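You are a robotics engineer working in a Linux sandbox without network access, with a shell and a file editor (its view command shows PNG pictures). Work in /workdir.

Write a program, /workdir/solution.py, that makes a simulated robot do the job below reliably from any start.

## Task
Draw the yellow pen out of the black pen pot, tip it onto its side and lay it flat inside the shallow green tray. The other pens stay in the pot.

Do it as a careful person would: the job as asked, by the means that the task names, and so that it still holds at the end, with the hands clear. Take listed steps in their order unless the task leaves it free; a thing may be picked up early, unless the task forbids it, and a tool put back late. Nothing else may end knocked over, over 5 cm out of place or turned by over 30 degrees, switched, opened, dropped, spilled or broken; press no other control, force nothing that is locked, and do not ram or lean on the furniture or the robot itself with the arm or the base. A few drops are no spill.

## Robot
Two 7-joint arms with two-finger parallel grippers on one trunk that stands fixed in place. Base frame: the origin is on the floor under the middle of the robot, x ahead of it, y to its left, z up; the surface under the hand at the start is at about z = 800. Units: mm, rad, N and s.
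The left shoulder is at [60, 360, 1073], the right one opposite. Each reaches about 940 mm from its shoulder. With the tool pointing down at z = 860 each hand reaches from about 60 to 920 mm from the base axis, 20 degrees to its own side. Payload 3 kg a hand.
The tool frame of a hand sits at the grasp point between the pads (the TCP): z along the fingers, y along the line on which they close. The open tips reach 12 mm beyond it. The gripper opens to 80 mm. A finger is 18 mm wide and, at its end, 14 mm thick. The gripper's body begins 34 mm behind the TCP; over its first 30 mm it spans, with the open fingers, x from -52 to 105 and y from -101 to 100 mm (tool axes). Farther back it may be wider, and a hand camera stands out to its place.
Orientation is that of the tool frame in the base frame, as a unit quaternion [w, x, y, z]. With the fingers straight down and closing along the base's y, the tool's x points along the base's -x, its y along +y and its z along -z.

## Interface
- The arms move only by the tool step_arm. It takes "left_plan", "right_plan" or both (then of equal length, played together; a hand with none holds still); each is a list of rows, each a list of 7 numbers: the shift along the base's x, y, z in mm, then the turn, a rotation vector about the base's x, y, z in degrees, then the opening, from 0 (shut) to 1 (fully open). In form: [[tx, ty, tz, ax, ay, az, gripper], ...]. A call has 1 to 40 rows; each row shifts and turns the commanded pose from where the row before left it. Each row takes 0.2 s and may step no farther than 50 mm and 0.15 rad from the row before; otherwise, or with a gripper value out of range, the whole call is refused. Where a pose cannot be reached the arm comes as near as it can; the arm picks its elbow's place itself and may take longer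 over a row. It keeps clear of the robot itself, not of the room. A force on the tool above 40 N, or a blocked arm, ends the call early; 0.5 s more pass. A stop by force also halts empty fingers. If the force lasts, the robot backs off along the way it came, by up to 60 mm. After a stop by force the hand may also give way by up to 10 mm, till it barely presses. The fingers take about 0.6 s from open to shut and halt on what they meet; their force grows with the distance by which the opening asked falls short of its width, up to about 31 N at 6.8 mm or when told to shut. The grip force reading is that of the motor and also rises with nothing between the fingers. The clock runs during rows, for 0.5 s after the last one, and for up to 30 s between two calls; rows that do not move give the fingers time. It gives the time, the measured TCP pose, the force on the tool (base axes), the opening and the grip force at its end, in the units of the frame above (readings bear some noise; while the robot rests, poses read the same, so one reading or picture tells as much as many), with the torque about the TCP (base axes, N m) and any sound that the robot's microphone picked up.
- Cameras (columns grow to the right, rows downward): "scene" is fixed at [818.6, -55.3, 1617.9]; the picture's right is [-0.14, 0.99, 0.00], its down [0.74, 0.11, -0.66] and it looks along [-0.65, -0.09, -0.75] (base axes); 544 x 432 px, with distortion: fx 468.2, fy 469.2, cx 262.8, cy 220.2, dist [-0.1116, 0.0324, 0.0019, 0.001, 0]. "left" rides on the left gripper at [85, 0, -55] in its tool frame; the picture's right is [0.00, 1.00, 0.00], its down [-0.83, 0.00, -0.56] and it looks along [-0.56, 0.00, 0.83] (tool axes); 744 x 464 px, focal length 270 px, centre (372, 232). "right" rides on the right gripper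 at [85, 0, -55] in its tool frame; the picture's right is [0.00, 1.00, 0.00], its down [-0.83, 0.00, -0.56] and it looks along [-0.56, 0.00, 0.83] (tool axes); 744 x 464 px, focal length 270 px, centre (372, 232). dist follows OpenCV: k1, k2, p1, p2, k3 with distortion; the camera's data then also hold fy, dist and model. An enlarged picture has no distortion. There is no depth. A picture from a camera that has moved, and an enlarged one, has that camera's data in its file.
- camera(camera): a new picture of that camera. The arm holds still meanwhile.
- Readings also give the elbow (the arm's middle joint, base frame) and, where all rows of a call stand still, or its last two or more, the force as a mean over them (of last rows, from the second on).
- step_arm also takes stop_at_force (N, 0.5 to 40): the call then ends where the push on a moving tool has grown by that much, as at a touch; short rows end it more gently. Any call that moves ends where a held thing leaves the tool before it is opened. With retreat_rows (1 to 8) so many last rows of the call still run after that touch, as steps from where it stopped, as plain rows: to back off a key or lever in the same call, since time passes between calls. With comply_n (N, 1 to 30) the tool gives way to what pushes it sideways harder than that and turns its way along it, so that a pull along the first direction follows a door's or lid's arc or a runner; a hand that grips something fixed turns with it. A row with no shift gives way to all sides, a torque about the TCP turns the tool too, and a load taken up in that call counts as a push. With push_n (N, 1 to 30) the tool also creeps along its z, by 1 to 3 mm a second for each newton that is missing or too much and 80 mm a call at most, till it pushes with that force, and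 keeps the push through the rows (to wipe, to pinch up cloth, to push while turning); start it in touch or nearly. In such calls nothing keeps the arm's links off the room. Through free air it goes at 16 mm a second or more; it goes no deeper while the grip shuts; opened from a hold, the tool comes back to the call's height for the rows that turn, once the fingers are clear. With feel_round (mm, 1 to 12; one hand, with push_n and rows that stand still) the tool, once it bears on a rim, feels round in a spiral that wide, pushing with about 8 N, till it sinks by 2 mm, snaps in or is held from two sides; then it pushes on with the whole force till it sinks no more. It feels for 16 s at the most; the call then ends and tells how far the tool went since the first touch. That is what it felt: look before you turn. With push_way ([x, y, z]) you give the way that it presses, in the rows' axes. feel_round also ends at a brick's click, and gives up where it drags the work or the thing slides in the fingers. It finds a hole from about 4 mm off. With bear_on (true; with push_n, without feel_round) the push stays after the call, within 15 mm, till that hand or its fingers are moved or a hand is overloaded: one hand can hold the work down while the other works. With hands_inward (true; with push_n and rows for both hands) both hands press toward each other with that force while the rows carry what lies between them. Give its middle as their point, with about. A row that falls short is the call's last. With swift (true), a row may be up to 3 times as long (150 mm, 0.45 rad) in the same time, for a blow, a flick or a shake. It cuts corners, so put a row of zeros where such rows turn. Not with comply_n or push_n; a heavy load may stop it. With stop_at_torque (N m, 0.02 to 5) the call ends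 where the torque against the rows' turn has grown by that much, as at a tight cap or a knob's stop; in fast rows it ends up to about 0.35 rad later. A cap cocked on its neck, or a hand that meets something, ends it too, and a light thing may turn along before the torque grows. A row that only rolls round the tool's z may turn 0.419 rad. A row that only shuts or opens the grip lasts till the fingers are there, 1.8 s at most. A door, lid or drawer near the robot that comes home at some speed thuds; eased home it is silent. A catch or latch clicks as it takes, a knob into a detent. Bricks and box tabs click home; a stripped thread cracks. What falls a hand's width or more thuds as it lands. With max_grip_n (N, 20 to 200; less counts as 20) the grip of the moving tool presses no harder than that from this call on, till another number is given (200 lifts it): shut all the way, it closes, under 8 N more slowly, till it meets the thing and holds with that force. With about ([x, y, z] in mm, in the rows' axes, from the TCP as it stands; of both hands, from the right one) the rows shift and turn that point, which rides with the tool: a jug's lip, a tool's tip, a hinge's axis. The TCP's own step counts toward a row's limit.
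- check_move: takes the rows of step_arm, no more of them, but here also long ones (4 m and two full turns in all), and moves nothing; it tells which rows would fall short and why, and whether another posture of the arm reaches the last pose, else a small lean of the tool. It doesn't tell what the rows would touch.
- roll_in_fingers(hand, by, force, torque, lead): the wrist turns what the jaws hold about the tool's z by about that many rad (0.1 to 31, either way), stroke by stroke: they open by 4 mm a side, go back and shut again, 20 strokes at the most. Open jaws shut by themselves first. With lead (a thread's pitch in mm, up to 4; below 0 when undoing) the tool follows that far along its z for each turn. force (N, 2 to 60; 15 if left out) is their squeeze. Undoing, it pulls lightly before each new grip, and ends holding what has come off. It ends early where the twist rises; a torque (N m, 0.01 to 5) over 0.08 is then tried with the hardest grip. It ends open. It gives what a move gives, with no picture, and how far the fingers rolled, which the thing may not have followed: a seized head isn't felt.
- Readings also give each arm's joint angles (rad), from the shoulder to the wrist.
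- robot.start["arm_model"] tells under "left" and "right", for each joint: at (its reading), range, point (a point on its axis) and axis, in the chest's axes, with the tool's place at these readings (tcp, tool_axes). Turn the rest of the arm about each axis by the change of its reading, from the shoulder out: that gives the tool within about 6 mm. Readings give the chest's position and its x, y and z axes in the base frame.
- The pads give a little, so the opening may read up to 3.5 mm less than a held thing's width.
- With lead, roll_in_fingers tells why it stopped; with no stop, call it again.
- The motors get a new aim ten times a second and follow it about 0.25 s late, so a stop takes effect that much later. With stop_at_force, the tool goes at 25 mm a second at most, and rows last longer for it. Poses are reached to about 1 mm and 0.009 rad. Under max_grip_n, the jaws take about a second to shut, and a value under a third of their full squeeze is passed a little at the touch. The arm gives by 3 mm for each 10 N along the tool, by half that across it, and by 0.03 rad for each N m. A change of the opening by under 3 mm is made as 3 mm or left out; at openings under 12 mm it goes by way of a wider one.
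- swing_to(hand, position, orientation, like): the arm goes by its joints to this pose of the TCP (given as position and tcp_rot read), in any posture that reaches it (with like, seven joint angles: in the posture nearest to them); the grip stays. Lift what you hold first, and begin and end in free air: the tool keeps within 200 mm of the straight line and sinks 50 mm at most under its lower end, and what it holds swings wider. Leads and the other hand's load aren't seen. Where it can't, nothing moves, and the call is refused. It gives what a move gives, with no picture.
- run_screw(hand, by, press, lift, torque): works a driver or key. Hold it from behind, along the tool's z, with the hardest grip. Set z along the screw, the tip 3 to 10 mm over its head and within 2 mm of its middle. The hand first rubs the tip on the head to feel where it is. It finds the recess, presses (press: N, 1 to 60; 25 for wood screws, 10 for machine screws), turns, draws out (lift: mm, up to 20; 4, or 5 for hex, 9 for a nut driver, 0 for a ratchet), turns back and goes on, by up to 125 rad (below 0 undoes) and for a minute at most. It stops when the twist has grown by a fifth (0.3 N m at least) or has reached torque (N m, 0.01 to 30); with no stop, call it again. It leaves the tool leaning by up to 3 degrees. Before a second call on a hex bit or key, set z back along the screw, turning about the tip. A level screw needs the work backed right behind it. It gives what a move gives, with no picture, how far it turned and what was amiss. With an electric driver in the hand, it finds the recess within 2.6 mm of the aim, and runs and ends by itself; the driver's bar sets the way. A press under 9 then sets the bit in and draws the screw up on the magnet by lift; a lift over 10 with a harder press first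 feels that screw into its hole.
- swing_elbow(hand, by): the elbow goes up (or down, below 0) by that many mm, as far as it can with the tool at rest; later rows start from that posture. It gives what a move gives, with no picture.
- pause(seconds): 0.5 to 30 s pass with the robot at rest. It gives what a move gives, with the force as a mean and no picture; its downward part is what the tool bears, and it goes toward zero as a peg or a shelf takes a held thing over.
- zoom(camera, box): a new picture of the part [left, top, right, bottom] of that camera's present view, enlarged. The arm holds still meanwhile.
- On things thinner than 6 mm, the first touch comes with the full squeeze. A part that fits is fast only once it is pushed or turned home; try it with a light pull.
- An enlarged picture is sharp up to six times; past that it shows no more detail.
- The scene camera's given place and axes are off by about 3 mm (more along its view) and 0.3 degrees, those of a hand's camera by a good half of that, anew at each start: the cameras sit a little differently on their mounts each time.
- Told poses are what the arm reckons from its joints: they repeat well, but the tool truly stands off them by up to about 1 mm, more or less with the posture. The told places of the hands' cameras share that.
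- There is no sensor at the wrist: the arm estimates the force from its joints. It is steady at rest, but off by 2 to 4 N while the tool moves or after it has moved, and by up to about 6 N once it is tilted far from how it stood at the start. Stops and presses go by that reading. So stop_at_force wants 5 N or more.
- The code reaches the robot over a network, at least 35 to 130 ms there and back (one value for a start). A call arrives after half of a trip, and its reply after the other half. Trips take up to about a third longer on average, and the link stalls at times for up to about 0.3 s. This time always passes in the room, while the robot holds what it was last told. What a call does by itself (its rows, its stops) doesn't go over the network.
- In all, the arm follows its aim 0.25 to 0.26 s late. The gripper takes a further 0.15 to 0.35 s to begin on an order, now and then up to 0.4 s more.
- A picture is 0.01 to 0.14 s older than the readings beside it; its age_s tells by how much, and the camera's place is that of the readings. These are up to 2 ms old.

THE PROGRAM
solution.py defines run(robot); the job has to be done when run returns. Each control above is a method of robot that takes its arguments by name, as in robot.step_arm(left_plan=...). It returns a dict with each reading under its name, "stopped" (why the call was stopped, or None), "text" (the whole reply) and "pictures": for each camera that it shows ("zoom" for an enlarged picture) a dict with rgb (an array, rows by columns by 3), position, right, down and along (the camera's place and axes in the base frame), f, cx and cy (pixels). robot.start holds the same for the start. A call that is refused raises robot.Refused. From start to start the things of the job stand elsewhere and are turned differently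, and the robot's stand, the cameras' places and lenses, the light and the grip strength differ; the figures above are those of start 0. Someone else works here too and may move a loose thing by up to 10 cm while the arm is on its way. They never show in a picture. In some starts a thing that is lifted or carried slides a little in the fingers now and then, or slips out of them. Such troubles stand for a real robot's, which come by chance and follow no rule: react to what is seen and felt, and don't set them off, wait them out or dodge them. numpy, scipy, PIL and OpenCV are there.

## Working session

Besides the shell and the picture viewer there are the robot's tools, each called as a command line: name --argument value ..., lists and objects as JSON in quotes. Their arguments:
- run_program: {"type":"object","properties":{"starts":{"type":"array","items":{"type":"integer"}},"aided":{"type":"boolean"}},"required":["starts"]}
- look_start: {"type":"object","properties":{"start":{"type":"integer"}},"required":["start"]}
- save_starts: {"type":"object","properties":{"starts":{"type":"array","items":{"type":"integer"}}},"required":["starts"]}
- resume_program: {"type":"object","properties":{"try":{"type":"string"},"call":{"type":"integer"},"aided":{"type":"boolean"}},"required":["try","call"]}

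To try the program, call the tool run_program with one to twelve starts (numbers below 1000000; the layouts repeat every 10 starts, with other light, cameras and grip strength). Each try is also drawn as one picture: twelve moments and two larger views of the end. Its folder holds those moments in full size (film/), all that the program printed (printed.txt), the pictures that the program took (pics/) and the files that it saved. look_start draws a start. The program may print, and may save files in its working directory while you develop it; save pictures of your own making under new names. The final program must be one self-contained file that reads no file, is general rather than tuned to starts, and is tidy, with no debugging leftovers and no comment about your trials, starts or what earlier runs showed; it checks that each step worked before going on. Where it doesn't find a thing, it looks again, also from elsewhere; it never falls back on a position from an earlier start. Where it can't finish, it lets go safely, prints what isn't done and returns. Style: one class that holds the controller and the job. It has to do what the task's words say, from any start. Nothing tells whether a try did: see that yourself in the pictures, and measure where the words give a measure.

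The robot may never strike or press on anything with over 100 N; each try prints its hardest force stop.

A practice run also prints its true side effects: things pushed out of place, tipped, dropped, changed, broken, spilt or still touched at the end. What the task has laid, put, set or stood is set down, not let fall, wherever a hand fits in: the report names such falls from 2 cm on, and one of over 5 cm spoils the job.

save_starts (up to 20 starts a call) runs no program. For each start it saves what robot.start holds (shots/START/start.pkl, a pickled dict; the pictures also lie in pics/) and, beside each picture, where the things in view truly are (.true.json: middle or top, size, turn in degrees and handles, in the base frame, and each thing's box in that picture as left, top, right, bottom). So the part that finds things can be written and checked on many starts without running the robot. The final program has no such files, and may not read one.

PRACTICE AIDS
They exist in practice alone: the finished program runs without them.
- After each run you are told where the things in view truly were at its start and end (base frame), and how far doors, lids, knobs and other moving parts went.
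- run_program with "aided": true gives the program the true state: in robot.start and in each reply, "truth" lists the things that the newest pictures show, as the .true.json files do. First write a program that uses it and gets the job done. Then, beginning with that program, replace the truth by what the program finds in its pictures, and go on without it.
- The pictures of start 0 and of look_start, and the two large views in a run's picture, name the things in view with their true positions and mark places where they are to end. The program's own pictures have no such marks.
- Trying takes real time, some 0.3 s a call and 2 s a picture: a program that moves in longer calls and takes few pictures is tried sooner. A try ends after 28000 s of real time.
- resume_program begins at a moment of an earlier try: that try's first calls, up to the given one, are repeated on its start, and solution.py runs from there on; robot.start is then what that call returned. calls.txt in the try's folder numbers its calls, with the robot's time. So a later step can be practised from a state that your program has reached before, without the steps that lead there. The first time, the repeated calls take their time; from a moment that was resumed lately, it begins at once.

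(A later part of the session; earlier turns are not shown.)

View /workdir/pics/m.png

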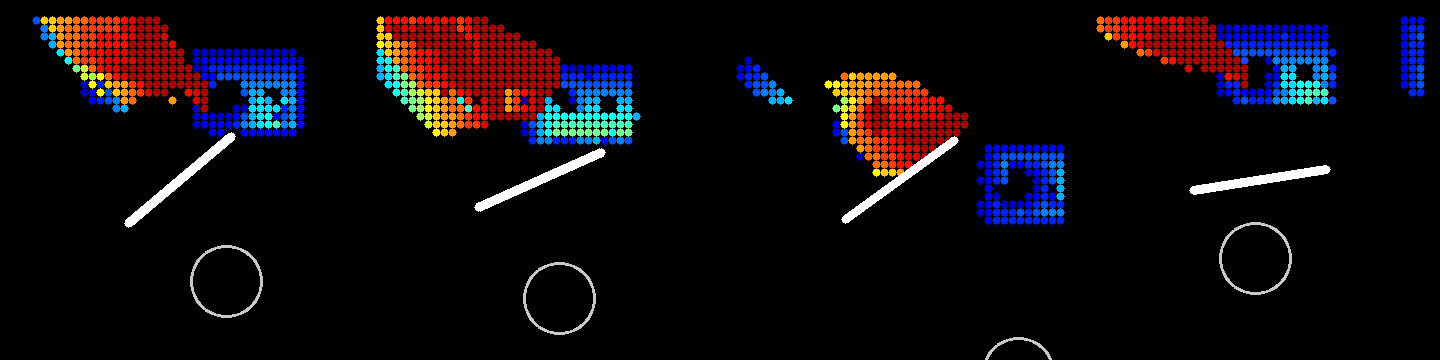

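run_program --starts '[0,1,2,3,4,5,6,7,8,9]' --aided true

```text
start 0: the program ran to its end; ended at 139 s after 100 calls; force stops 0; side effects: none; picture: runs/011_start0/film.png
truly, at the start (base frame, mm): gel pen middle [425.0, 120.0, 871.0], turned 0.0 degrees; key tray middle [339.0, -332.0, 812.0], turned -107.0 degrees; gel pen middle [400.0, 95.0, 871.0], turned -90.0 degrees; gel pen middle [375.0, 120.0, 871.0], turned 180.0 degrees; gel pen middle [400.0, 146.0, 871.0], turned 90.0 degrees; pen pot middle [400.0, 120.0, 843.0], turned 90.0 degrees; ring middle [590.0, 75.0, 808.0], turned 90.0 degrees; jewellery dish middle [590.0, 100.0, 809.0], turned 90.0 degrees; medal middle [590.0, 125.0, 806.0], turned 90.0 degrees; resin mould middle [570.0, -320.0, 807.0], turned 90.0 degrees; transfer coaster middle [600.0, -70.0, 815.0], turned 90.0 degrees; art board middle [600.0, -440.0, 812.0], turned 90.0 degrees; transfer coaster middle [600.0, -70.0, 809.0], turned 90.0 degrees; art board middle [600.0, -440.0, 807.0], turned 90.0 degrees; transfer coaster middle [600.0, -70.0, 803.0], turned 90.0 degrees; art board middle [600.0, -440.0, 802.0], turned 90.0 degrees
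truly, at the end (base frame, mm): gel pen middle [344.0, -332.0, 809.0], turned 163.0 degrees; key tray middle [339.0, -332.0, 812.0], turned -107.0 degrees; gel pen middle [400.0, 95.0, 871.0], turned -90.0 degrees; gel pen middle [375.0, 120.0, 871.0], turned 180.0 degrees; gel pen middle [400.0, 146.0, 871.0], turned 90.0 degrees; pen pot middle [400.0, 120.0, 843.0], turned 90.0 degrees; ring middle [590.0, 75.0, 808.0], turned 90.0 degrees; jewellery dish middle [590.0, 100.0, 809.0], turned 90.0 degrees; medal middle [590.0, 125.0, 806.0], turned 90.0 degrees; water jug middle [626.0, 240.0, 865.0], turned -180.0 degrees; transfer coaster middle [600.0, -70.0, 815.0], turned 90.0 degrees; transfer coaster middle [600.0, -70.0, 809.0], turned 90.0 degrees; transfer coaster middle [600.0, -70.0, 803.0], turned 90.0 degrees; foam dauber middle [700.0, 20.0, 842.0], turned 90.0 degrees; sponge middle [570.0, 380.0, 815.0]; resin mould middle [570.0, -190.0, 807.0], turned 90.0 degrees
truly, parts that move: glue gun switch turns from 0 (shut) to 50 (open) degrees: 0 at the start, 0 to 0 on the way, 0 at the end
FAULT carry 0.7
Setback: the pen has left the fingers.
The yellow pen lies flat in the green tray.

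start 1: the program ran to its end; ended at 83 s after 61 calls; force stops 0; side effects: none; picture: runs/011_start1/film.png
truly, at the start (base frame, mm): gel pen middle [425.0, 120.0, 871.0], turned 0.0 degrees; key tray middle [346.0, -58.0, 812.0], turned 176.0 degrees; paint dish middle [710.0, -130.0, 807.0], turned 90.0 degrees; heat press switch middle [750.0, -95.0, 825.0], turned to -0.0 degrees (shut 0.0, open 50.0); wooden plaque middle [690.0, -260.0, 809.0], turned 90.0 degrees; transfer coaster middle [600.0, -70.0, 815.0], turned 90.0 degrees; resin mould middle [570.0, -190.0, 807.0], turned 90.0 degrees; transfer coaster middle [600.0, -70.0, 809.0], turned 90.0 degrees; transfer coaster middle [600.0, -70.0, 803.0], turned 90.0 degrees; resin mould middle [570.0, -255.0, 807.0], turned 90.0 degrees; uv curing lamp timer dial middle [900.0, -300.0, 959.0], turned to 0.0 degrees (shut 0.0, open 150.0); uv curing lamp start button middle [834.0, -360.0, 912.0], slid to -0.0 (shut 0.0, open 2.0); foam dauber middle [700.0, 20.0, 842.0], turned 90.0 degrees; resin mould middle [570.0, -320.0, 807.0], turned 90.0 degrees; water jug middle [626.0, 240.0, 865.0], turned -180.0 degrees; gel pen middle [400.0, 145.0, 871.0], turned 90.0 degrees
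truly, at the end (base frame, mm): gel pen middle [325.0, -53.0, 809.0], turned -103.0 degrees; key tray middle [346.0, -58.0, 812.0], turned 176.0 degrees; gel pen middle [399.0, 95.0, 871.0], turned -90.0 degrees; gel pen middle [375.0, 120.0, 871.0], turned 180.0 degrees; gel pen middle [400.0, 145.0, 871.0], turned 90.0 degrees; pen pot middle [400.0, 120.0, 843.0], turned 90.0 degrees; ring middle [590.0, 75.0, 808.0], turned 90.0 degrees; jewellery dish middle [590.0, 100.0, 809.0], turned 90.0 degrees; medal middle [590.0, 125.0, 806.0], turned 90.0 degrees; water jug middle [626.0, 240.0, 865.0], turned -180.0 degrees; transfer coaster middle [600.0, -70.0, 815.0], turned 90.0 degrees; transfer coaster middle [600.0, -70.0, 809.0], turned 90.0 degrees; transfer coaster middle [600.0, -70.0, 803.0], turned 90.0 degrees; foam dauber middle [700.0, 20.0, 842.0], turned 90.0 degrees; sponge middle [570.0, 380.0, 815.0]; resin mould middle [570.0, -190.0, 807.0], turned 90.0 degrees
truly, parts that move: heat press switch turns from 0 (shut) to 50 (open) degrees: -0 at the start, -0 to -0 on the way, -0 at the end; uv curing lamp timer dial turns from 0 (shut) to 150 (open) degrees: 0 at the start, 0 to 0 on the way, 0 at the end; uv curing lamp start button slides from 0 (shut) to 2 (open) mm: -0 at the start, -0 to -0 on the way, -0 at the end; glue gun switch turns from 0 (shut) to 50 (open) degrees: 0 at the start, 0 to 0 on the way, 0 at the end
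FAULT draw 0.3
Setback: the right hand fell short: made slip.
The yellow pen lies flat in the green tray.

start 2: the program ran to its end; ended at 493 s after 366 calls; force stops 0; side effects: none; picture: runs/011_start2/film.png
truly, at the start (base frame, mm): gel pen middle [425.0, 120.0, 871.0], turned 0.0 degrees; key tray middle [402.0, -73.0, 812.0], turned -3.0 degrees; water jug middle [626.0, 240.0, 865.0], turned -180.0 degrees; resin mould middle [570.0, -255.0, 807.0], turned 90.0 degrees; resin mould middle [570.0, -320.0, 807.0], turned 90.0 degrees; wooden plaque middle [690.0, -260.0, 809.0], turned 90.0 degrees; resin mould middle [570.0, -190.0, 807.0], turned 90.0 degrees; sponge middle [570.0, 380.0, 815.0]; uv curing lamp start button middle [834.0, -360.0, 912.0], slid to -0.0 (shut 0.0, open 2.0); medal middle [590.0, 125.0, 806.0], turned 90.0 degrees; settled paint pot middle [720.0, 400.0, 823.0], turned 94.0 degrees; art board middle [600.0, -440.0, 812.0], turned 90.0 degrees; gel pen middle [400.0, 146.0, 871.0], turned 90.0 degrees; art board middle [600.0, -440.0, 807.0], turned 90.0 degrees; paint dish middle [710.0, -130.0, 807.0], turned 90.0 degrees; art board middle [600.0, -440.0, 802.0], turned 90.0 degrees
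truly, at the end (base frame, mm): gel pen middle [417.0, 42.0, 820.0], turned -176.0 degrees; key tray middle [402.0, -73.0, 812.0], turned -3.0 degrees; gel pen middle [400.0, 95.0, 871.0], turned -90.0 degrees; gel pen middle [375.0, 120.0, 871.0], turned -180.0 degrees; gel pen middle [400.0, 146.0, 871.0], turned 90.0 degrees; pen pot middle [400.0, 120.0, 843.0], turned 90.0 degrees; transfer coaster middle [600.0, -70.0, 815.0], turned 90.0 degrees; ring middle [590.0, 75.0, 808.0], turned 90.0 degrees; transfer coaster middle [600.0, -70.0, 809.0], turned 90.0 degrees; transfer coaster middle [600.0, -70.0, 803.0], turned 90.0 degrees; jewellery dish middle [590.0, 100.0, 809.0], turned 90.0 degrees; medal middle [590.0, 125.0, 806.0], turned 90.0 degrees; resin mould middle [570.0, -190.0, 807.0], turned 90.0 degrees; foam dauber middle [700.0, 20.0, 842.0], turned 90.0 degrees; wooden bead middle [372.0, -588.0, 813.0], turned 90.0 degrees; letter cube middle [312.0, -586.0, 812.0], turned 106.0 degrees
truly, parts that move: uv curing lamp start button slides from 0 (shut) to 2 (open) mm: -0 at the start, -0 to -0 on the way, -0 at the end; glue gun switch turns from 0 (shut) to 50 (open) degrees: 0 at the start, 0 to 0 on the way, 0 at the end
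FAULT carry 0.5
Setback: the pen has left the fingers.
Setback: the fingers did not get the pen.
Setback: the fingers did not get the pen.
Setback: the pen is no longer where it was.
Setback: the pen is no longer where it was.
Setback: the fingers did not get the pen.
Setback: the pen is no longer where it was.
Setback: the pen is no longer where it was.
Setback: the pen is no longer where it was.
Setback: the pen is no longer where it was.
Setback: the pen is no longer where it was.
Setback: the pen is no longer where it was.
Not done: the yellow pen is not seen lying in the tray, as the pen is no longer where it was.

start 3: the program ran to its end; ended at 146 s after 105 calls; force stops 0; side effects: none; picture: runs/011_start3/film.png
truly, at the start (base frame, mm): gel pen middle [475.0, 120.0, 871.0], turned 0.0 degrees; key tray middle [404.0, -412.0, 812.0], turned 174.0 degrees; gel pen middle [450.0, 95.0, 871.0], turned -90.0 degrees; gel pen middle [425.0, 120.0, 871.0], turned 180.0 degrees; gel pen middle [450.0, 146.0, 871.0], turned 90.0 degrees; pen pot middle [450.0, 120.0, 843.0], turned 90.0 degrees; ring middle [640.0, 75.0, 808.0], turned 90.0 degrees; jewellery dish middle [640.0, 100.0, 809.0], turned 90.0 degrees; medal middle [640.0, 125.0, 806.0], turned 90.0 degrees; water jug middle [676.0, 240.0, 865.0], turned -180.0 degrees; transfer coaster middle [650.0, -70.0, 815.0], turned 90.0 degrees; transfer coaster middle [650.0, -70.0, 809.0], turned 90.0 degrees; resin mould middle [620.0, -320.0, 807.0], turned 90.0 degrees; transfer coaster middle [650.0, -70.0, 803.0], turned 90.0 degrees; resin mould middle [620.0, -255.0, 807.0], turned 90.0 degrees; art board middle [650.0, -440.0, 812.0], turned 90.0 degrees
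truly, at the end (base frame, mm): gel pen middle [406.0, -406.0, 809.0], turned -95.0 degrees; key tray middle [404.0, -412.0, 812.0], turned 174.0 degrees; gel pen middle [449.0, 95.0, 871.0], turned -90.0 degrees; gel pen middle [425.0, 120.0, 871.0], turned 180.0 degrees; gel pen middle [450.0, 146.0, 871.0], turned 90.0 degrees; pen pot middle [450.0, 120.0, 843.0], turned 90.0 degrees; ring middle [640.0, 75.0, 808.0], turned 90.0 degrees; jewellery dish middle [640.0, 100.0, 809.0], turned 90.0 degrees; medal middle [640.0, 125.0, 806.0], turned 90.0 degrees; water jug middle [676.0, 240.0, 865.0], turned -180.0 degrees; transfer coaster middle [650.0, -70.0, 815.0], turned 90.0 degrees; transfer coaster middle [650.0, -70.0, 809.0], turned 90.0 degrees; transfer coaster middle [650.0, -70.0, 803.0], turned 90.0 degrees; foam dauber middle [750.0, 20.0, 842.0], turned 90.0 degrees; resin mould middle [620.0, -190.0, 807.0], turned 90.0 degrees; sponge middle [620.0, 380.0, 815.0]
truly, parts that move: heat press switch turns from 0 (shut) to 50 (open) degrees: -0 at the start, -0 to -0 on the way, -0 at the end
FAULT carry 0.35
Setback: the pen has left the fingers.
The yellow pen lies flat in the green tray.

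start 4: the program ran to its end; ended at 243 s after 176 calls; force stops 0; side effects: none; picture: runs/011_start4/film.png
truly, at the start (base frame, mm): gel pen middle [475.0, 120.0, 871.0], turned 0.0 degrees; key tray middle [381.0, -215.0, 812.0], turned 8.0 degrees; water jug middle [676.0, 240.0, 865.0], turned -180.0 degrees; gel pen middle [450.0, 146.0, 871.0], turned 90.0 degrees; gel pen middle [450.0, 95.0, 871.0], turned -90.0 degrees; medal middle [640.0, 125.0, 806.0], turned 90.0 degrees; resin mould middle [620.0, -255.0, 807.0], turned 90.0 degrees; jewellery dish middle [640.0, 100.0, 809.0], turned 90.0 degrees; ring middle [640.0, 75.0, 808.0], turned 90.0 degrees; resin mould middle [620.0, -320.0, 807.0], turned 90.0 degrees; gel pen middle [425.0, 120.0, 871.0], turned 180.0 degrees; resin mould middle [620.0, -190.0, 807.0], turned 90.0 degrees; foam dauber middle [750.0, 20.0, 842.0], turned 90.0 degrees; pen pot middle [450.0, 120.0, 843.0], turned 90.0 degrees; wooden plaque middle [740.0, -260.0, 809.0], turned 90.0 degrees; art board middle [650.0, -440.0, 812.0], turned 90.0 degrees
truly, at the end (base frame, mm): gel pen middle [384.0, -212.0, 809.0], turned -82.0 degrees; key tray middle [381.0, -215.0, 812.0], turned 8.0 degrees; gel pen middle [450.0, 95.0, 871.0], turned -90.0 degrees; gel pen middle [425.0, 120.0, 871.0], turned 180.0 degrees; gel pen middle [450.0, 146.0, 871.0], turned 90.0 degrees; pen pot middle [450.0, 120.0, 843.0], turned 90.0 degrees; ring middle [640.0, 75.0, 808.0], turned 90.0 degrees; jewellery dish middle [640.0, 100.0, 809.0], turned 90.0 degrees; medal middle [640.0, 125.0, 806.0], turned 90.0 degrees; water jug middle [676.0, 240.0, 865.0], turned -180.0 degrees; transfer coaster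 middle [650.0, -70.0, 815.0], turned 90.0 degrees; transfer coaster middle [650.0, -70.0, 809.0], turned 90.0 degrees; transfer coaster middle [650.0, -70.0, 803.0], turned 90.0 degrees; foam dauber middle [750.0, 20.0, 842.0], turned 90.0 degrees; sponge middle [620.0, 380.0, 815.0]; resin mould middle [620.0, -190.0, 807.0], turned 90.0 degrees
truly, parts that move: heat press switch turns from 0 (shut) to 50 (open) degrees: -0 at the start, -0 to -0 on the way, -0 at the end
FAULT draw 0.6
Setback: the pen has left the fingers.
Setback: the right hand fell short: stopped in row 6 (right hand): the force on the tool changed by as much as was asked; the commanded pose now lies on the row's line, as far along as the tool got.
Setback: the fingers did not get the pen.
The yellow pen lies flat in the green tray.

start 5: the program ran to its end; ended at 137 s after 100 calls; force stops 0; side effects: none; picture: runs/011_start5/film.png
truly, at the start (base frame, mm): gel pen middle [375.0, 120.0, 871.0], turned 0.0 degrees; key tray middle [341.0, -294.0, 812.0], turned 146.0 degrees; gel pen middle [350.0, 95.0, 871.0], turned -90.0 degrees; gel pen middle [325.0, 120.0, 871.0], turned 180.0 degrees; gel pen middle [350.0, 145.0, 871.0], turned 90.0 degrees; pen pot middle [350.0, 120.0, 843.0], turned 90.0 degrees; resin mould middle [520.0, -320.0, 807.0], turned 90.0 degrees; art board middle [550.0, -440.0, 812.0], turned 90.0 degrees; art board middle [550.0, -440.0, 807.0], turned 90.0 degrees; ring middle [540.0, 75.0, 808.0], turned 90.0 degrees; resin mould middle [520.0, -255.0, 807.0], turned 90.0 degrees; art board middle [550.0, -440.0, 802.0], turned 90.0 degrees; jewellery dish middle [540.0, 100.0, 809.0], turned 90.0 degrees; medal middle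 [540.0, 125.0, 806.0], turned 90.0 degrees; uv curing lamp start button middle [784.0, -360.0, 912.0], slid to -0.0 (shut 0.0, open 2.0); transfer coaster middle [550.0, -70.0, 815.0], turned 90.0 degrees
truly, at the end (base frame, mm): gel pen middle [339.0, -292.0, 809.0], turned 56.0 degrees; key tray middle [341.0, -294.0, 812.0], turned 146.0 degrees; gel pen middle [350.0, 95.0, 871.0], turned -90.0 degrees; gel pen middle [325.0, 120.0, 871.0], turned 180.0 degrees; gel pen middle [350.0, 145.0, 871.0], turned 90.0 degrees; pen pot middle [350.0, 120.0, 843.0], turned 90.0 degrees; ring middle [540.0, 75.0, 808.0], turned 90.0 degrees; jewellery dish middle [540.0, 100.0, 809.0], turned 90.0 degrees; medal middle [540.0, 125.0, 806.0], turned 90.0 degrees; water jug middle [576.0, 240.0, 865.0], turned -180.0 degrees; transfer coaster middle [550.0, -70.0, 815.0], turned 90.0 degrees; transfer coaster middle [550.0, -70.0, 809.0], turned 90.0 degrees; transfer coaster middle [550.0, -70.0, 803.0], turned 90.0 degrees; foam dauber middle [650.0, 20.0, 842.0], turned 90.0 degrees; glue gun switch middle [546.0, 760.0, 930.0], turned to 0.0 degrees (shut 0.0, open 50.0); badge blank middle [500.0, 530.0, 802.0], turned -90.0 degrees
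truly, parts that move: uv curing lamp start button slides from 0 (shut) to 2 (open) mm: -0 at the start, -0 to -0 on the way, -0 at the end; glue gun switch turns from 0 (shut) to 50 (open) degrees: 0 at the start, 0 to 0 on the way, 0 at the end; heat press switch turns from 0 (shut) to 50 (open) degrees: -0 at the start, -0 to -0 on the way, -0 at the end
FAULT carry 0.7
Setback: the pen has left the fingers.
The yellow pen lies flat in the green tray.

start 6: the program ran to its end; ended at 149 s after 100 calls; force stops 0; side effects: none; picture: runs/011_start6/film.png
truly, at the start (base frame, mm): gel pen middle [425.0, 70.0, 871.0], turned 0.0 degrees; key tray middle [429.0, -174.0, 812.0], turned 81.0 degrees; water jug middle [626.0, 190.0, 865.0], turned -180.0 degrees; gel pen middle [400.0, 95.0, 871.0], turned 90.0 degrees; gel pen middle [400.0, 45.0, 871.0], turned -90.0 degrees; gel pen middle [375.0, 70.0, 871.0], turned 180.0 degrees; medal middle [590.0, 75.0, 806.0], turned 90.0 degrees; sponge middle [570.0, 330.0, 815.0]; pen pot middle [400.0, 70.0, 843.0], turned 90.0 degrees; resin mould middle [570.0, -305.0, 807.0], turned 90.0 degrees; jewellery dish middle [590.0, 50.0, 809.0], turned 90.0 degrees; resin mould middle [570.0, -370.0, 807.0], turned 90.0 degrees; resin mould middle [570.0, -240.0, 807.0], turned 90.0 degrees; ring middle [590.0, 25.0, 808.0], turned 90.0 degrees; wooden plaque middle [690.0, -310.0, 809.0], turned 90.0 degrees; settled paint pot middle [720.0, 350.0, 823.0], turned 94.0 degrees
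truly, at the end (base frame, mm): gel pen middle [432.0, -172.0, 809.0], turned -9.0 degrees; key tray middle [429.0, -174.0, 812.0], turned 81.0 degrees; gel pen middle [400.0, 45.0, 871.0], turned -90.0 degrees; gel pen middle [375.0, 70.0, 871.0], turned -179.0 degrees; gel pen middle [400.0, 95.0, 871.0], turned 90.0 degrees; pen pot middle [400.0, 70.0, 843.0], turned 90.0 degrees; ring middle [590.0, 25.0, 808.0], turned 90.0 degrees; jewellery dish middle [590.0, 50.0, 809.0], turned 90.0 degrees; medal middle [590.0, 75.0, 806.0], turned 90.0 degrees; water jug middle [626.0, 190.0, 865.0], turned -180.0 degrees; transfer coaster middle [600.0, -120.0, 815.0], turned 90.0 degrees; transfer coaster middle [600.0, -120.0, 809.0], turned 90.0 degrees; transfer coaster middle [600.0, -120.0, 803.0], turned 90.0 degrees; foam dauber middle [700.0, -30.0, 842.0], turned 90.0 degrees; glue gun switch middle [596.0, 710.0, 930.0], turned to 0.0 degrees (shut 0.0, open 50.0); sponge middle [570.0, 330.0, 815.0]
truly, parts that move: glue gun switch turns from 0 (shut) to 50 (open) degrees: 0 at the start, 0 to 0 on the way, 0 at the end; glue gun trigger slides from 0 (shut) to 11 (open) mm: -0 at the start, -0 to -0 on the way, -0 at the end; heat press switch turns from 0 (shut) to 50 (open) degrees: -0 at the start, -0 to -0 on the way, -0 at the end
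FAULT draw 0.6
Setback: the pen has left the fingers.
The yellow pen lies flat in the green tray.

start 7: the program ran to its end; ended at 132 s after 102 calls; force stops 0; side effects: none; picture: runs/011_start7/film.png
truly, at the start (base frame, mm): gel pen middle [425.0, 170.0, 871.0], turned 0.0 degrees; key tray middle [335.0, -149.0, 812.0], turned 74.0 degrees; water jug middle [626.0, 290.0, 865.0], turned -180.0 degrees; gel pen middle [400.0, 196.0, 871.0], turned 90.0 degrees; gel pen middle [400.0, 145.0, 871.0], turned -90.0 degrees; gel pen middle [375.0, 170.0, 871.0], turned 180.0 degrees; resin mould middle [570.0, -270.0, 807.0], turned 90.0 degrees; resin mould middle [570.0, -205.0, 807.0], turned 90.0 degrees; medal middle [590.0, 175.0, 806.0], turned 90.0 degrees; pen pot middle [400.0, 170.0, 843.0], turned 90.0 degrees; jewellery dish middle [590.0, 150.0, 809.0], turned 90.0 degrees; resin mould middle [570.0, -140.0, 807.0], turned 90.0 degrees; ring middle [590.0, 125.0, 808.0], turned 90.0 degrees; sponge middle [570.0, 430.0, 815.0]; art board middle [600.0, -390.0, 812.0], turned 90.0 degrees; art board middle [600.0, -390.0, 807.0], turned 90.0 degrees
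truly, at the end (base frame, mm): gel pen middle [336.0, -146.0, 809.0], turned -18.0 degrees; key tray middle [335.0, -149.0, 812.0], turned 74.0 degrees; gel pen middle [400.0, 145.0, 871.0], turned -90.0 degrees; gel pen middle [375.0, 170.0, 871.0], turned 180.0 degrees; gel pen middle [400.0, 196.0, 871.0], turned 90.0 degrees; pen pot middle [400.0, 170.0, 843.0], turned 90.0 degrees; ring middle [590.0, 125.0, 808.0], turned 90.0 degrees; jewellery dish middle [590.0, 150.0, 809.0], turned 90.0 degrees; medal middle [590.0, 175.0, 806.0], turned 90.0 degrees; water jug middle [626.0, 290.0, 865.0], turned -180.0 degrees; transfer coaster middle [600.0, -20.0, 815.0], turned 90.0 degrees; transfer coaster middle [600.0, -20.0, 809.0], turned 90.0 degrees; transfer coaster middle [600.0, -20.0, 803.0], turned 90.0 degrees; foam dauber middle [700.0, 70.0, 842.0], turned 90.0 degrees; sponge middle [570.0, 430.0, 815.0]; resin mould middle [570.0, -140.0, 807.0], turned 90.0 degrees
FAULT carry 0.35
Setback: the pen has left the fingers.
The yellow pen lies flat in the green tray.

start 8: the program ran to its end; ended at 160 s after 127 calls; force stops 0; side effects: key tray was pushed out of place; picture: runs/011_start8/film.png
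truly, at the start (base frame, mm): gel pen middle [475.0, 170.0, 871.0], turned 0.0 degrees; key tray middle [350.0, -116.0, 812.0], turned 90.0 degrees; gel pen middle [450.0, 195.0, 871.0], turned 90.0 degrees; gel pen middle [425.0, 170.0, 871.0], turned 180.0 degrees; gel pen middle [450.0, 145.0, 871.0], turned -90.0 degrees; resin mould middle [620.0, -205.0, 807.0], turned 90.0 degrees; resin mould middle [620.0, -270.0, 807.0], turned 90.0 degrees; water jug middle [676.0, 290.0, 865.0], turned -180.0 degrees; resin mould middle [620.0, -140.0, 807.0], turned 90.0 degrees; pen pot middle [450.0, 170.0, 843.0], turned 90.0 degrees; sponge middle [620.0, 430.0, 815.0]; art board middle [650.0, -390.0, 812.0], turned 90.0 degrees; wooden plaque middle [740.0, -210.0, 809.0], turned 90.0 degrees; art board middle [650.0, -390.0, 807.0], turned 90.0 degrees; transfer coaster middle [650.0, -20.0, 815.0], turned 90.0 degrees; medal middle [640.0, 175.0, 806.0], turned 90.0 degrees
truly, at the end (base frame, mm): gel pen middle [493.0, -92.0, 809.0], turned 69.0 degrees; key tray middle [480.0, -92.0, 812.0], turned 159.0 degrees; gel pen middle [450.0, 145.0, 871.0], turned -90.0 degrees; gel pen middle [425.0, 170.0, 871.0], turned 180.0 degrees; gel pen middle [450.0, 195.0, 871.0], turned 90.0 degrees; pen pot middle [450.0, 170.0, 843.0], turned 90.0 degrees; ring middle [640.0, 125.0, 808.0], turned 90.0 degrees; jewellery dish middle [640.0, 150.0, 809.0], turned 90.0 degrees; medal middle [640.0, 175.0, 806.0], turned 90.0 degrees; water jug middle [676.0, 290.0, 865.0], turned -180.0 degrees; transfer coaster middle [650.0, -20.0, 815.0], turned 90.0 degrees; transfer coaster middle [650.0, -20.0, 809.0], turned 90.0 degrees; transfer coaster middle [650.0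, -20.0, 803.0], turned 90.0 degrees; foam dauber middle [750.0, 70.0, 842.0], turned 90.0 degrees; resin mould middle [620.0, -140.0, 807.0], turned 90.0 degrees; sponge middle [620.0, 430.0, 815.0]
truly, parts that move: heat press switch turns from 0 (shut) to 50 (open) degrees: -0 at the start, -0 to -0 on the way, -0 at the end
FAULT carry 0.7
Setback: the pen has left the fingers.
The yellow pen lies flat in the green tray.

start 9: the program ran to its end; ended at 378 s after 329 calls; force stops 0; side effects: none; picture: runs/011_start9/film.png
truly, at the start (base frame, mm): gel pen middle [375.0, 120.0, 871.0], turned 0.0 degrees; key tray middle [278.0, -133.0, 812.0], turned -80.0 degrees; water jug middle [576.0, 240.0, 865.0], turned -180.0 degrees; ultrasonic cleaner lid middle [865.0, 220.0, 908.0], turned to -0.0 degrees (shut 0.0, open 95.0); ultrasonic cleaner power button middle [770.0, 187.0, 824.0], slid to -0.0 (shut 0.0, open 2.0); medal middle [540.0, 125.0, 806.0], turned 90.0 degrees; resin mould middle [520.0, -255.0, 807.0], turned 90.0 degrees; foam dauber middle [650.0, 20.0, 842.0], turned 90.0 degrees; resin mould middle [520.0, -320.0, 807.0], turned 90.0 degrees; jewellery dish middle [540.0, 100.0, 809.0], turned 90.0 degrees; resin mould middle [520.0, -190.0, 807.0], turned 90.0 degrees; ring middle [540.0, 75.0, 808.0], turned 90.0 degrees; wooden plaque middle [640.0, -260.0, 809.0], turned 90.0 degrees; ultrasonic cleaner middle [865.0, 220.0, 852.0], turned -90.0 degrees; settled paint pot middle [670.0, 400.0, 823.0], turned 94.0 degrees; uv curing lamp start button middle [784.0, -360.0, 912.0], slid to -0.0 (shut 0.0, open 2.0)
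truly, at the end (base frame, mm): gel pen middle [342.0, 127.0, 862.0], turned -27.0 degrees; key tray middle [278.0, -133.0, 812.0], turned -80.0 degrees; wooden bead middle [322.0, -588.0, 813.0], turned 90.0 degrees; coat button middle [379.0, -588.0, 806.0], turned 11.0 degrees; letter cube middle [262.0, -586.0, 812.0], turned 106.0 degrees; sorting tray middle [320.0, -620.0, 808.0], turned 90.0 degrees; letter cube middle [321.0, -653.0, 812.0], turned 87.0 degrees; wooden bead middle [377.0, -653.0, 813.0], turned 90.0 degrees; badge blank middle [500.0, 530.0, 802.0], turned -90.0 degrees; badge blank middle [500.0, 585.0, 802.0], turned -90.0 degrees; sponge middle [520.0, 380.0, 815.0]; art board middle [550.0, -440.0, 812.0], turned 90.0 degrees; art board middle [550.0, -440.0, 807.0], turned 90.0 degrees; badge blank middle [560.0, 530.0, 802.0], turned -90.0 degrees; filament spool middle [570.0, -620.0, 820.0], turned -90.0 degrees; art board middle [550.0, -440.0, 802.0], turned 90.0 degrees
truly, parts that move: ultrasonic cleaner lid turns from 0 (shut) to 95 (open) degrees: -0 at the start, -0 to -0 on the way, -0 at the end; ultrasonic cleaner power button slides from 0 (shut) to 2 (open) mm: -0 at the start, -0 to -0 on the way, -0 at the end; uv curing lamp start button slides from 0 (shut) to 2 (open) mm: -0 at the start, -0 to -0 on the way, -0 at the end; glue gun switch turns from 0 (shut) to 50 (open) degrees: 0 at the start, 0 to 0 on the way, 0 at the end; glue gun trigger slides from 0 (shut) to 11 (open) mm: -0 at the start, -0 to -0 on the way, -0 at the end
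FAULT tip 0.3
Setback: the pen has left the fingers.
Setback: that hand has no way to take the pen.
Setback: that hand has no way to take the pen.
Setback: that hand has no way to take the pen.
Setback: that hand has no way to take the pen.
Setback: that hand has no way to take the pen.
Setback: that hand has no way to take the pen.
Setback: that hand has no way to take the pen.
Setback: that hand has no way to take the pen.
Setback: that hand has no way to take the pen.
Setback: that hand has no way to take the pen.
Setback: that hand has no way to take the pen.
Not done: the yellow pen is not seen lying in the tray, as that hand has no way to take the pen.
```

```bash
cd /workdir; echo == 8; awk '/left the fingers/{f=1} f' runs/011_start8/trace.txt | grep -vE 'camera|zoom' | cut -c1-130 | sed -n 1,60p | grep -vE '^[0-9]+ [lr] .* 10[4-9][0-9]\.[0-9]\]' | head -40; for s in 2 9 4; do echo == $s; awk '/left the fingers/{f=1} f' runs/011_start$s/trace.txt | grep -E '>> (inspect|plan_grip)|TRUE gel|check|PRINT' | awk '!/check/ || c++<2' | cut -c1-140 | head -15; done
```

```text
== 8
PRINT Setback: the pen has left the fingers.
37 r 42.9 [389.7, -27.0, 978.7] w 25.9 q [-0.1  0.   0.9  2.3 -0.1  1.1 -0.9]  
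39 l 49.4 [329.7, 179.5, 1170.8] w 80.0 q [ 0.2 -0.8  0.3  2.5  0.2  1.4  0.4]  
39 r 49.4 [329.9, -180.0, 1169.9] w 25.9 q [-0.2 -0.9  0.6  2.5  0.5  1.5  0.1]  
     TRUE gel pen [([394.0, -73.0, 821.0], 4.0, 80)]
43 l 51.9 [330.0, 400.7, 1169.2] w 80.0 q [ 0.  -0.9 -0.1  2.6 -0.1  1.5 -0. ]  
43 r 51.9 [330.2, 40.3, 1169.6] w 25.9 q [-0.4 -0.7  1.1  2.1  0.6  1.5  0.5]  
47 l 56.1 [329.9, -59.8, 1170.3] w 80.0 q [ 0.2 -0.3  0.7  2.   0.2  1.3  0.8]  
47 r 56.1 [330.1, -420.0, 1169.5] w 25.9 q [-0.4 -0.9  0.1  2.6  0.1  1.5 -0.3]  
51 l 61.1 [339.6, 518.9, 1174.7] w 80.0 q [ 0.1 -0.9 -0.5  2.5 -0.4  1.5 -0.9]  
  >> inspect ([393.7, -74.2, 822.2], [-0.1, 0.98, 0.17], 5, ['orange', 'red', 'green'], [450.7, 169.1, 800.0])
  >> plan_place ([350.0, -115.0, 804.0], 90, 1)
  >> plan_grip (-180, 54, 46.0, 1)
76 r 95.2 [389.2, -21.9, 1004.4] w 46.1 q [ 0.3 -0.2  0.5  2.4  0.3  0.9 -1.8]  
78 r 100.0 [389.2, -21.9, 913.8] w 46.1 q [ 0.3  0.   0.5  2.5  0.3  0.6 -1.8]  
81 r 103.9 [390.0, -22.1, 849.3] w 46.1 q [ 0.2  0.2  0.5  2.5  0.1  0.5 -1.7]  
82 r 105.8 [389.6, -22.4, 838.3] w 46.1 q [ 0.2  0.3  0.5  2.5  0.1  0.4 -1.7]  
83 r 107.1 [389.8, -22.4, 838.8] w 9.9 q [ 0.2  0.3  0.5  2.5  0.1  0.4 -1.7] stopped in row 2 (right hand): the held thing left t
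84 r 108.9 [390.3, -21.7, 850.9] w 9.9 q [ 0.2  0.2  0.5  2.5  0.1  0.5 -1.7]  
85 r 111.7 [390.2, -22.9, 1004.6] w 9.9 q [ 0.2 -0.2  0.5  2.4  0.3  0.9 -1.8]  
  >> plan_place ([350.0, -115.0, 804.0], 90, 1)
87 r 114.7 [350.4, -62.2, 949.4] w 9.9 q [ 0.1 -0.3  0.7  2.7  0.3  0.7 -1. ]  
     TRUE key tray [([480.0, -92.0, 812.0], 159.0, 0)]
     TRUE gel pen [([350.0, -122.0, 938.0], -2.0, 85)]
  >> tray_below ([484.9, -91.2, 800.0], 159)
  >> plan_place ([484.9, -91.2, 804.0], 159, 1)
90 r 118.5 [434.6, -71.9, 949.6] w 9.9 q [ 0.1 -0.   0.5  2.4  0.1  0.8 -2.2]  
     TRUE gel pen [([490.0, -93.0, 938.0], 68.0, 85)]
     TRUE gel pen [([490.0, -93.0, 1068.0], 68.0, 85)]
98 r 122.2 [475.7, 58.7, 1129.8] w 9.9 q [ 0.2  0.1  0.6  1.8 -0.   1.3 -2. ]  
     TRUE gel pen [([531.0, 38.0, 1119.0], 68.0, 85)]
     TRUE gel pen [([531.0, 37.0, 1118.0], 68.0, 85)]
102 r 124.8 [474.1, -202.9, 1129.2] w 9.9 q [-0.  -0.3  0.3  2.3  0.2  1.3 -2.5]  
     TRUE gel pen [([530.0, -224.0, 1118.0], 67.0, 85)]
  >> tray_below ([486.6, -90.2, 800.0], 159)
  >> plan_place ([486.6, -90.2, 804.0], 159, 1)
105 r 127.9 [436.5, -70.4, 949.4] w 9.9 q [ 0.1 -0.   0.5  2.4  0.1  0.8 -2.2]  
106 r 135.8 [444.0, -73.8, 852.3] w 9.9 q [ 0.2  0.2  0.5  2.4 -0.1  0.5 -2.1]  
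     TRUE gel pen [([500.0, -95.0, 841.0], 67.0, 84)]
108 r 138.1 [437.0, -71.6, 819.9] w 10.1 q [ 0.2  0.3  0.4  2.4 -0.2  0.4 -2. ]  
== 2
PRINT Setback: the pen has left the fingers.
     TRUE gel pen [([417.0, 42.0, 820.0], -176.0, 102)]
  >> inspect ([422.1, 49.1, 834.5], [0.3, 0.94, -0.19], 2, ['orange', 'red', 'green'], [400.0, 121.5, 800.0])
  >> plan_grip (-180, 9, 32.0, -1)
PRINT Setback: the fingers did not get the pen.
  >> inspect ([421.8, 48.5, 834.4], [0.3, 0.94, -0.18], 2, ['orange', 'red', 'green'], [400.0, 121.5, 800.0])
  >> plan_grip (-180, 45, 32.0, -1)
PRINT Setback: the fingers did not get the pen.
  >> inspect ([421.5, 47.8, 833.4], [0.3, 0.94, -0.17], 2, ['orange', 'red', 'green'], [400.0, 121.5, 800.0])
  >> plan_grip (-180, -54, 32.0, 1)
PRINT Setback: the pen is no longer where it was.
  >> inspect ([421.0, 47.6, 833.0], [0.3, 0.93, -0.19], 2, ['orange', 'red', 'green'], [400.0, 121.5, 800.0])
  >> plan_grip (-180, -54, 32.0, 1)
PRINT Setback: the pen is no longer where it was.
  >> inspect ([420.6, 46.6, 831.6], [0.3, 0.93, -0.19], 2, ['orange', 'red', 'green'], [400.0, 121.5, 800.0])
== 9
PRINT Setback: the pen has left the fingers.
     TRUE gel pen [([342.0, 127.0, 862.0], -27.0, 35)]
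  >> inspect ([341.1, 127.8, 860.9], [-0.45, 0.33, 0.83], 5, ['orange', 'red', 'green'], [350.3, 115.9, 800.0])
59 check right hand would fall short: row 3, 4, 5, 6, 7, 8, 9, 10 (row 3: the arm would meet the other arm; short by 8.0 mm and 0.14 rad; no
60 check right hand would fall short: row 3, 4, 5, 6, 7, 8, 9 (row 3: the arm would meet the other arm; short by 20.0 mm and 0.367 rad; no c
  >> plan_grip None
PRINT Setback: that hand has no way to take the pen.
  >> inspect ([339.8, 125.9, 860.6], [-0.45, 0.36, 0.82], 5, ['orange', 'red', 'green'], [349.6, 109.9, 800.0])
  >> plan_grip None
PRINT Setback: that hand has no way to take the pen.
  >> inspect ([341.1, 127.9, 860.3], [-0.44, 0.34, 0.83], 5, ['orange', 'red', 'green'], [350.3, 116.3, 800.0])
  >> plan_grip None
PRINT Setback: that hand has no way to take the pen.
  >> inspect ([339.5, 125.7, 860.6], [-0.45, 0.36, 0.82], 5, ['orange', 'red', 'green'], [349.5, 110.2, 800.0])
  >> plan_grip None
== 4
PRINT Setback: the pen has left the fingers.
     TRUE gel pen [([462.0, 120.0, 862.0], 6.0, 34)]
  >> inspect ([459.7, 120.4, 858.2], [0.54, -0.21, 0.82], 5, ['orange', 'red', 'green'], [441.0, 128.6, 800.0])
61 check right hand would fall short: row 5, 6, 7, 8, 9, 10, 11, 12, 13, 14, 15 (row 5: joint 3 at its end (1 is at the shoulder); short by 
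62 check right hand would fall short: row 5, 6, 7, 8, 9, 10, 11, 12, 13, 14, 15 (row 5: joint 3 at its end (1 is at the shoulder); short by 
  >> plan_grip (144, 47.5, 32.0, 1)
PRINT Setback: the right hand fell short: stopped in row 6 (right hand): the force on the tool changed by as much as was asked; the commande
  >> inspect ([459.2, 120.2, 858.5], [0.54, -0.21, 0.81], 5, ['orange', 'red', 'green'], [440.9, 128.3, 800.0])
  >> plan_grip (115, 47.5, 22.0, 1)
     TRUE gel pen [([462.0, 129.0, 863.0], 6.0, 32)]
PRINT Setback: the fingers did not get the pen.
     TRUE gel pen [([461.0, 130.0, 863.0], 7.0, 32)]
  >> inspect ([459.9, 130.4, 859.8], [0.52, -0.0, 0.86], 5, ['orange', 'red', 'green'], [440.9, 126.4, 800.0])
  >> plan_grip (130, 47.5, 32.0, 1)
     TRUE gel pen [([389.0, -207.0, 946.0], -85.0, 86)]
```

View /workdir/runs/011_start8/film.png

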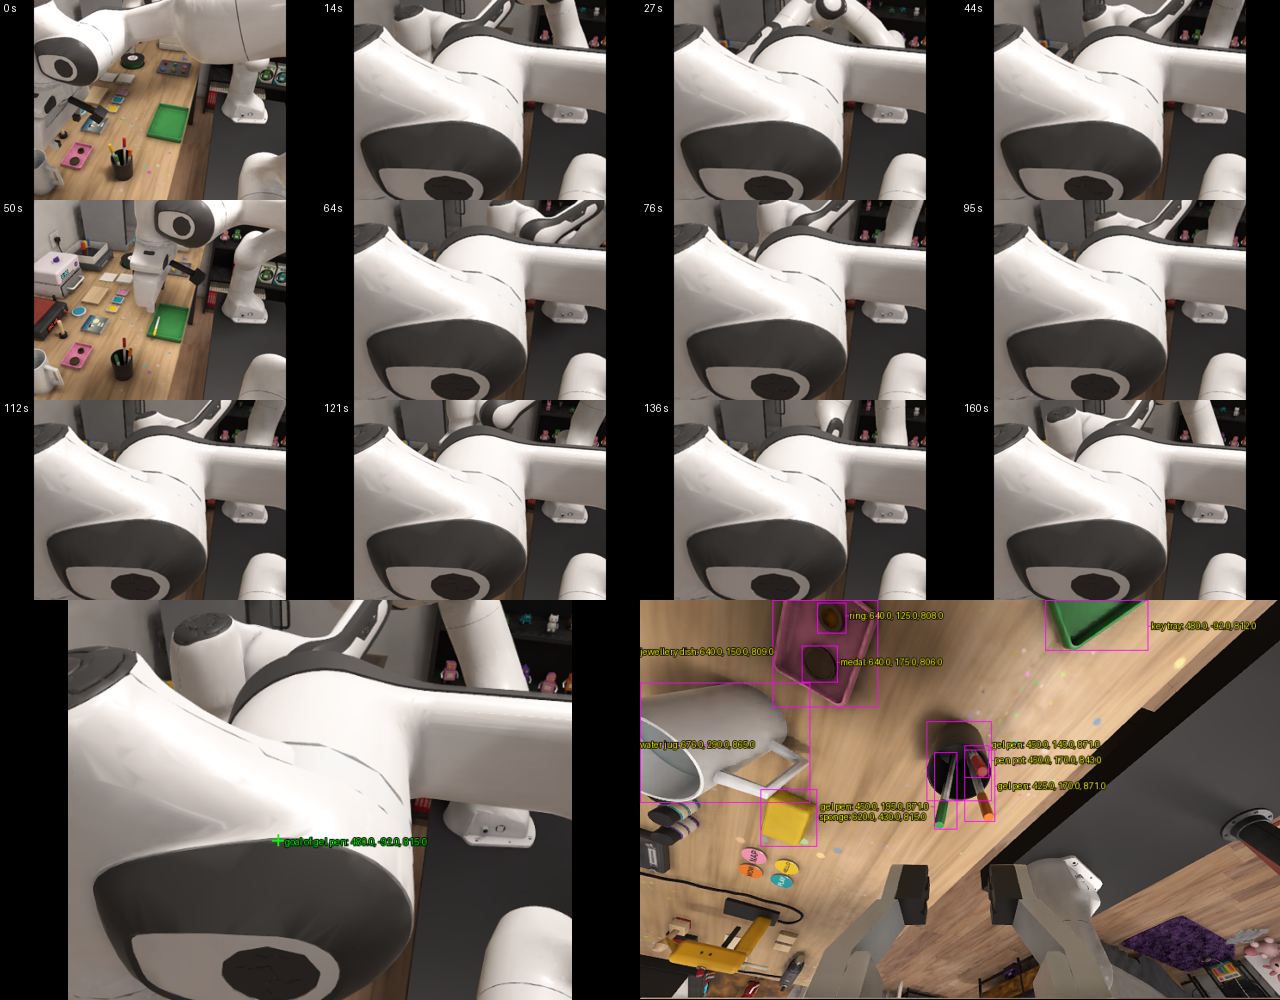

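```bash
cd /workdir/dev && cat > zz.py <<'E'
import sys,glob,cv2,numpy as np
rows=[]
for a in sys.argv[1:]:
    d,n=a.split(':'); fs=[f for f in sorted(glob.glob(f'/workdir/runs/{d}/pics/*zoom.png')) if int(f.split('/')[-1][:3])>=int(n)][:5]
    ims=[]
    for f in fs:
        im=cv2.resize(cv2.imread(f),(300,300),interpolation=cv2.INTER_AREA); cv2.putText(im,d[-2:]+':'+f.split('/')[-1][:3],(5,20),0,.6,(255,0,255),2); ims.append(im)
    while len(ims)<5: ims.append(ims[0]*0)
    rows.append(np.hstack(ims))
cv2.imwrite('/workdir/pics/m.png',np.vstack(rows))
E
python3 zz.py 011_start2:42 011_start9:42 011_start4:42
```

```text
(no output)
```

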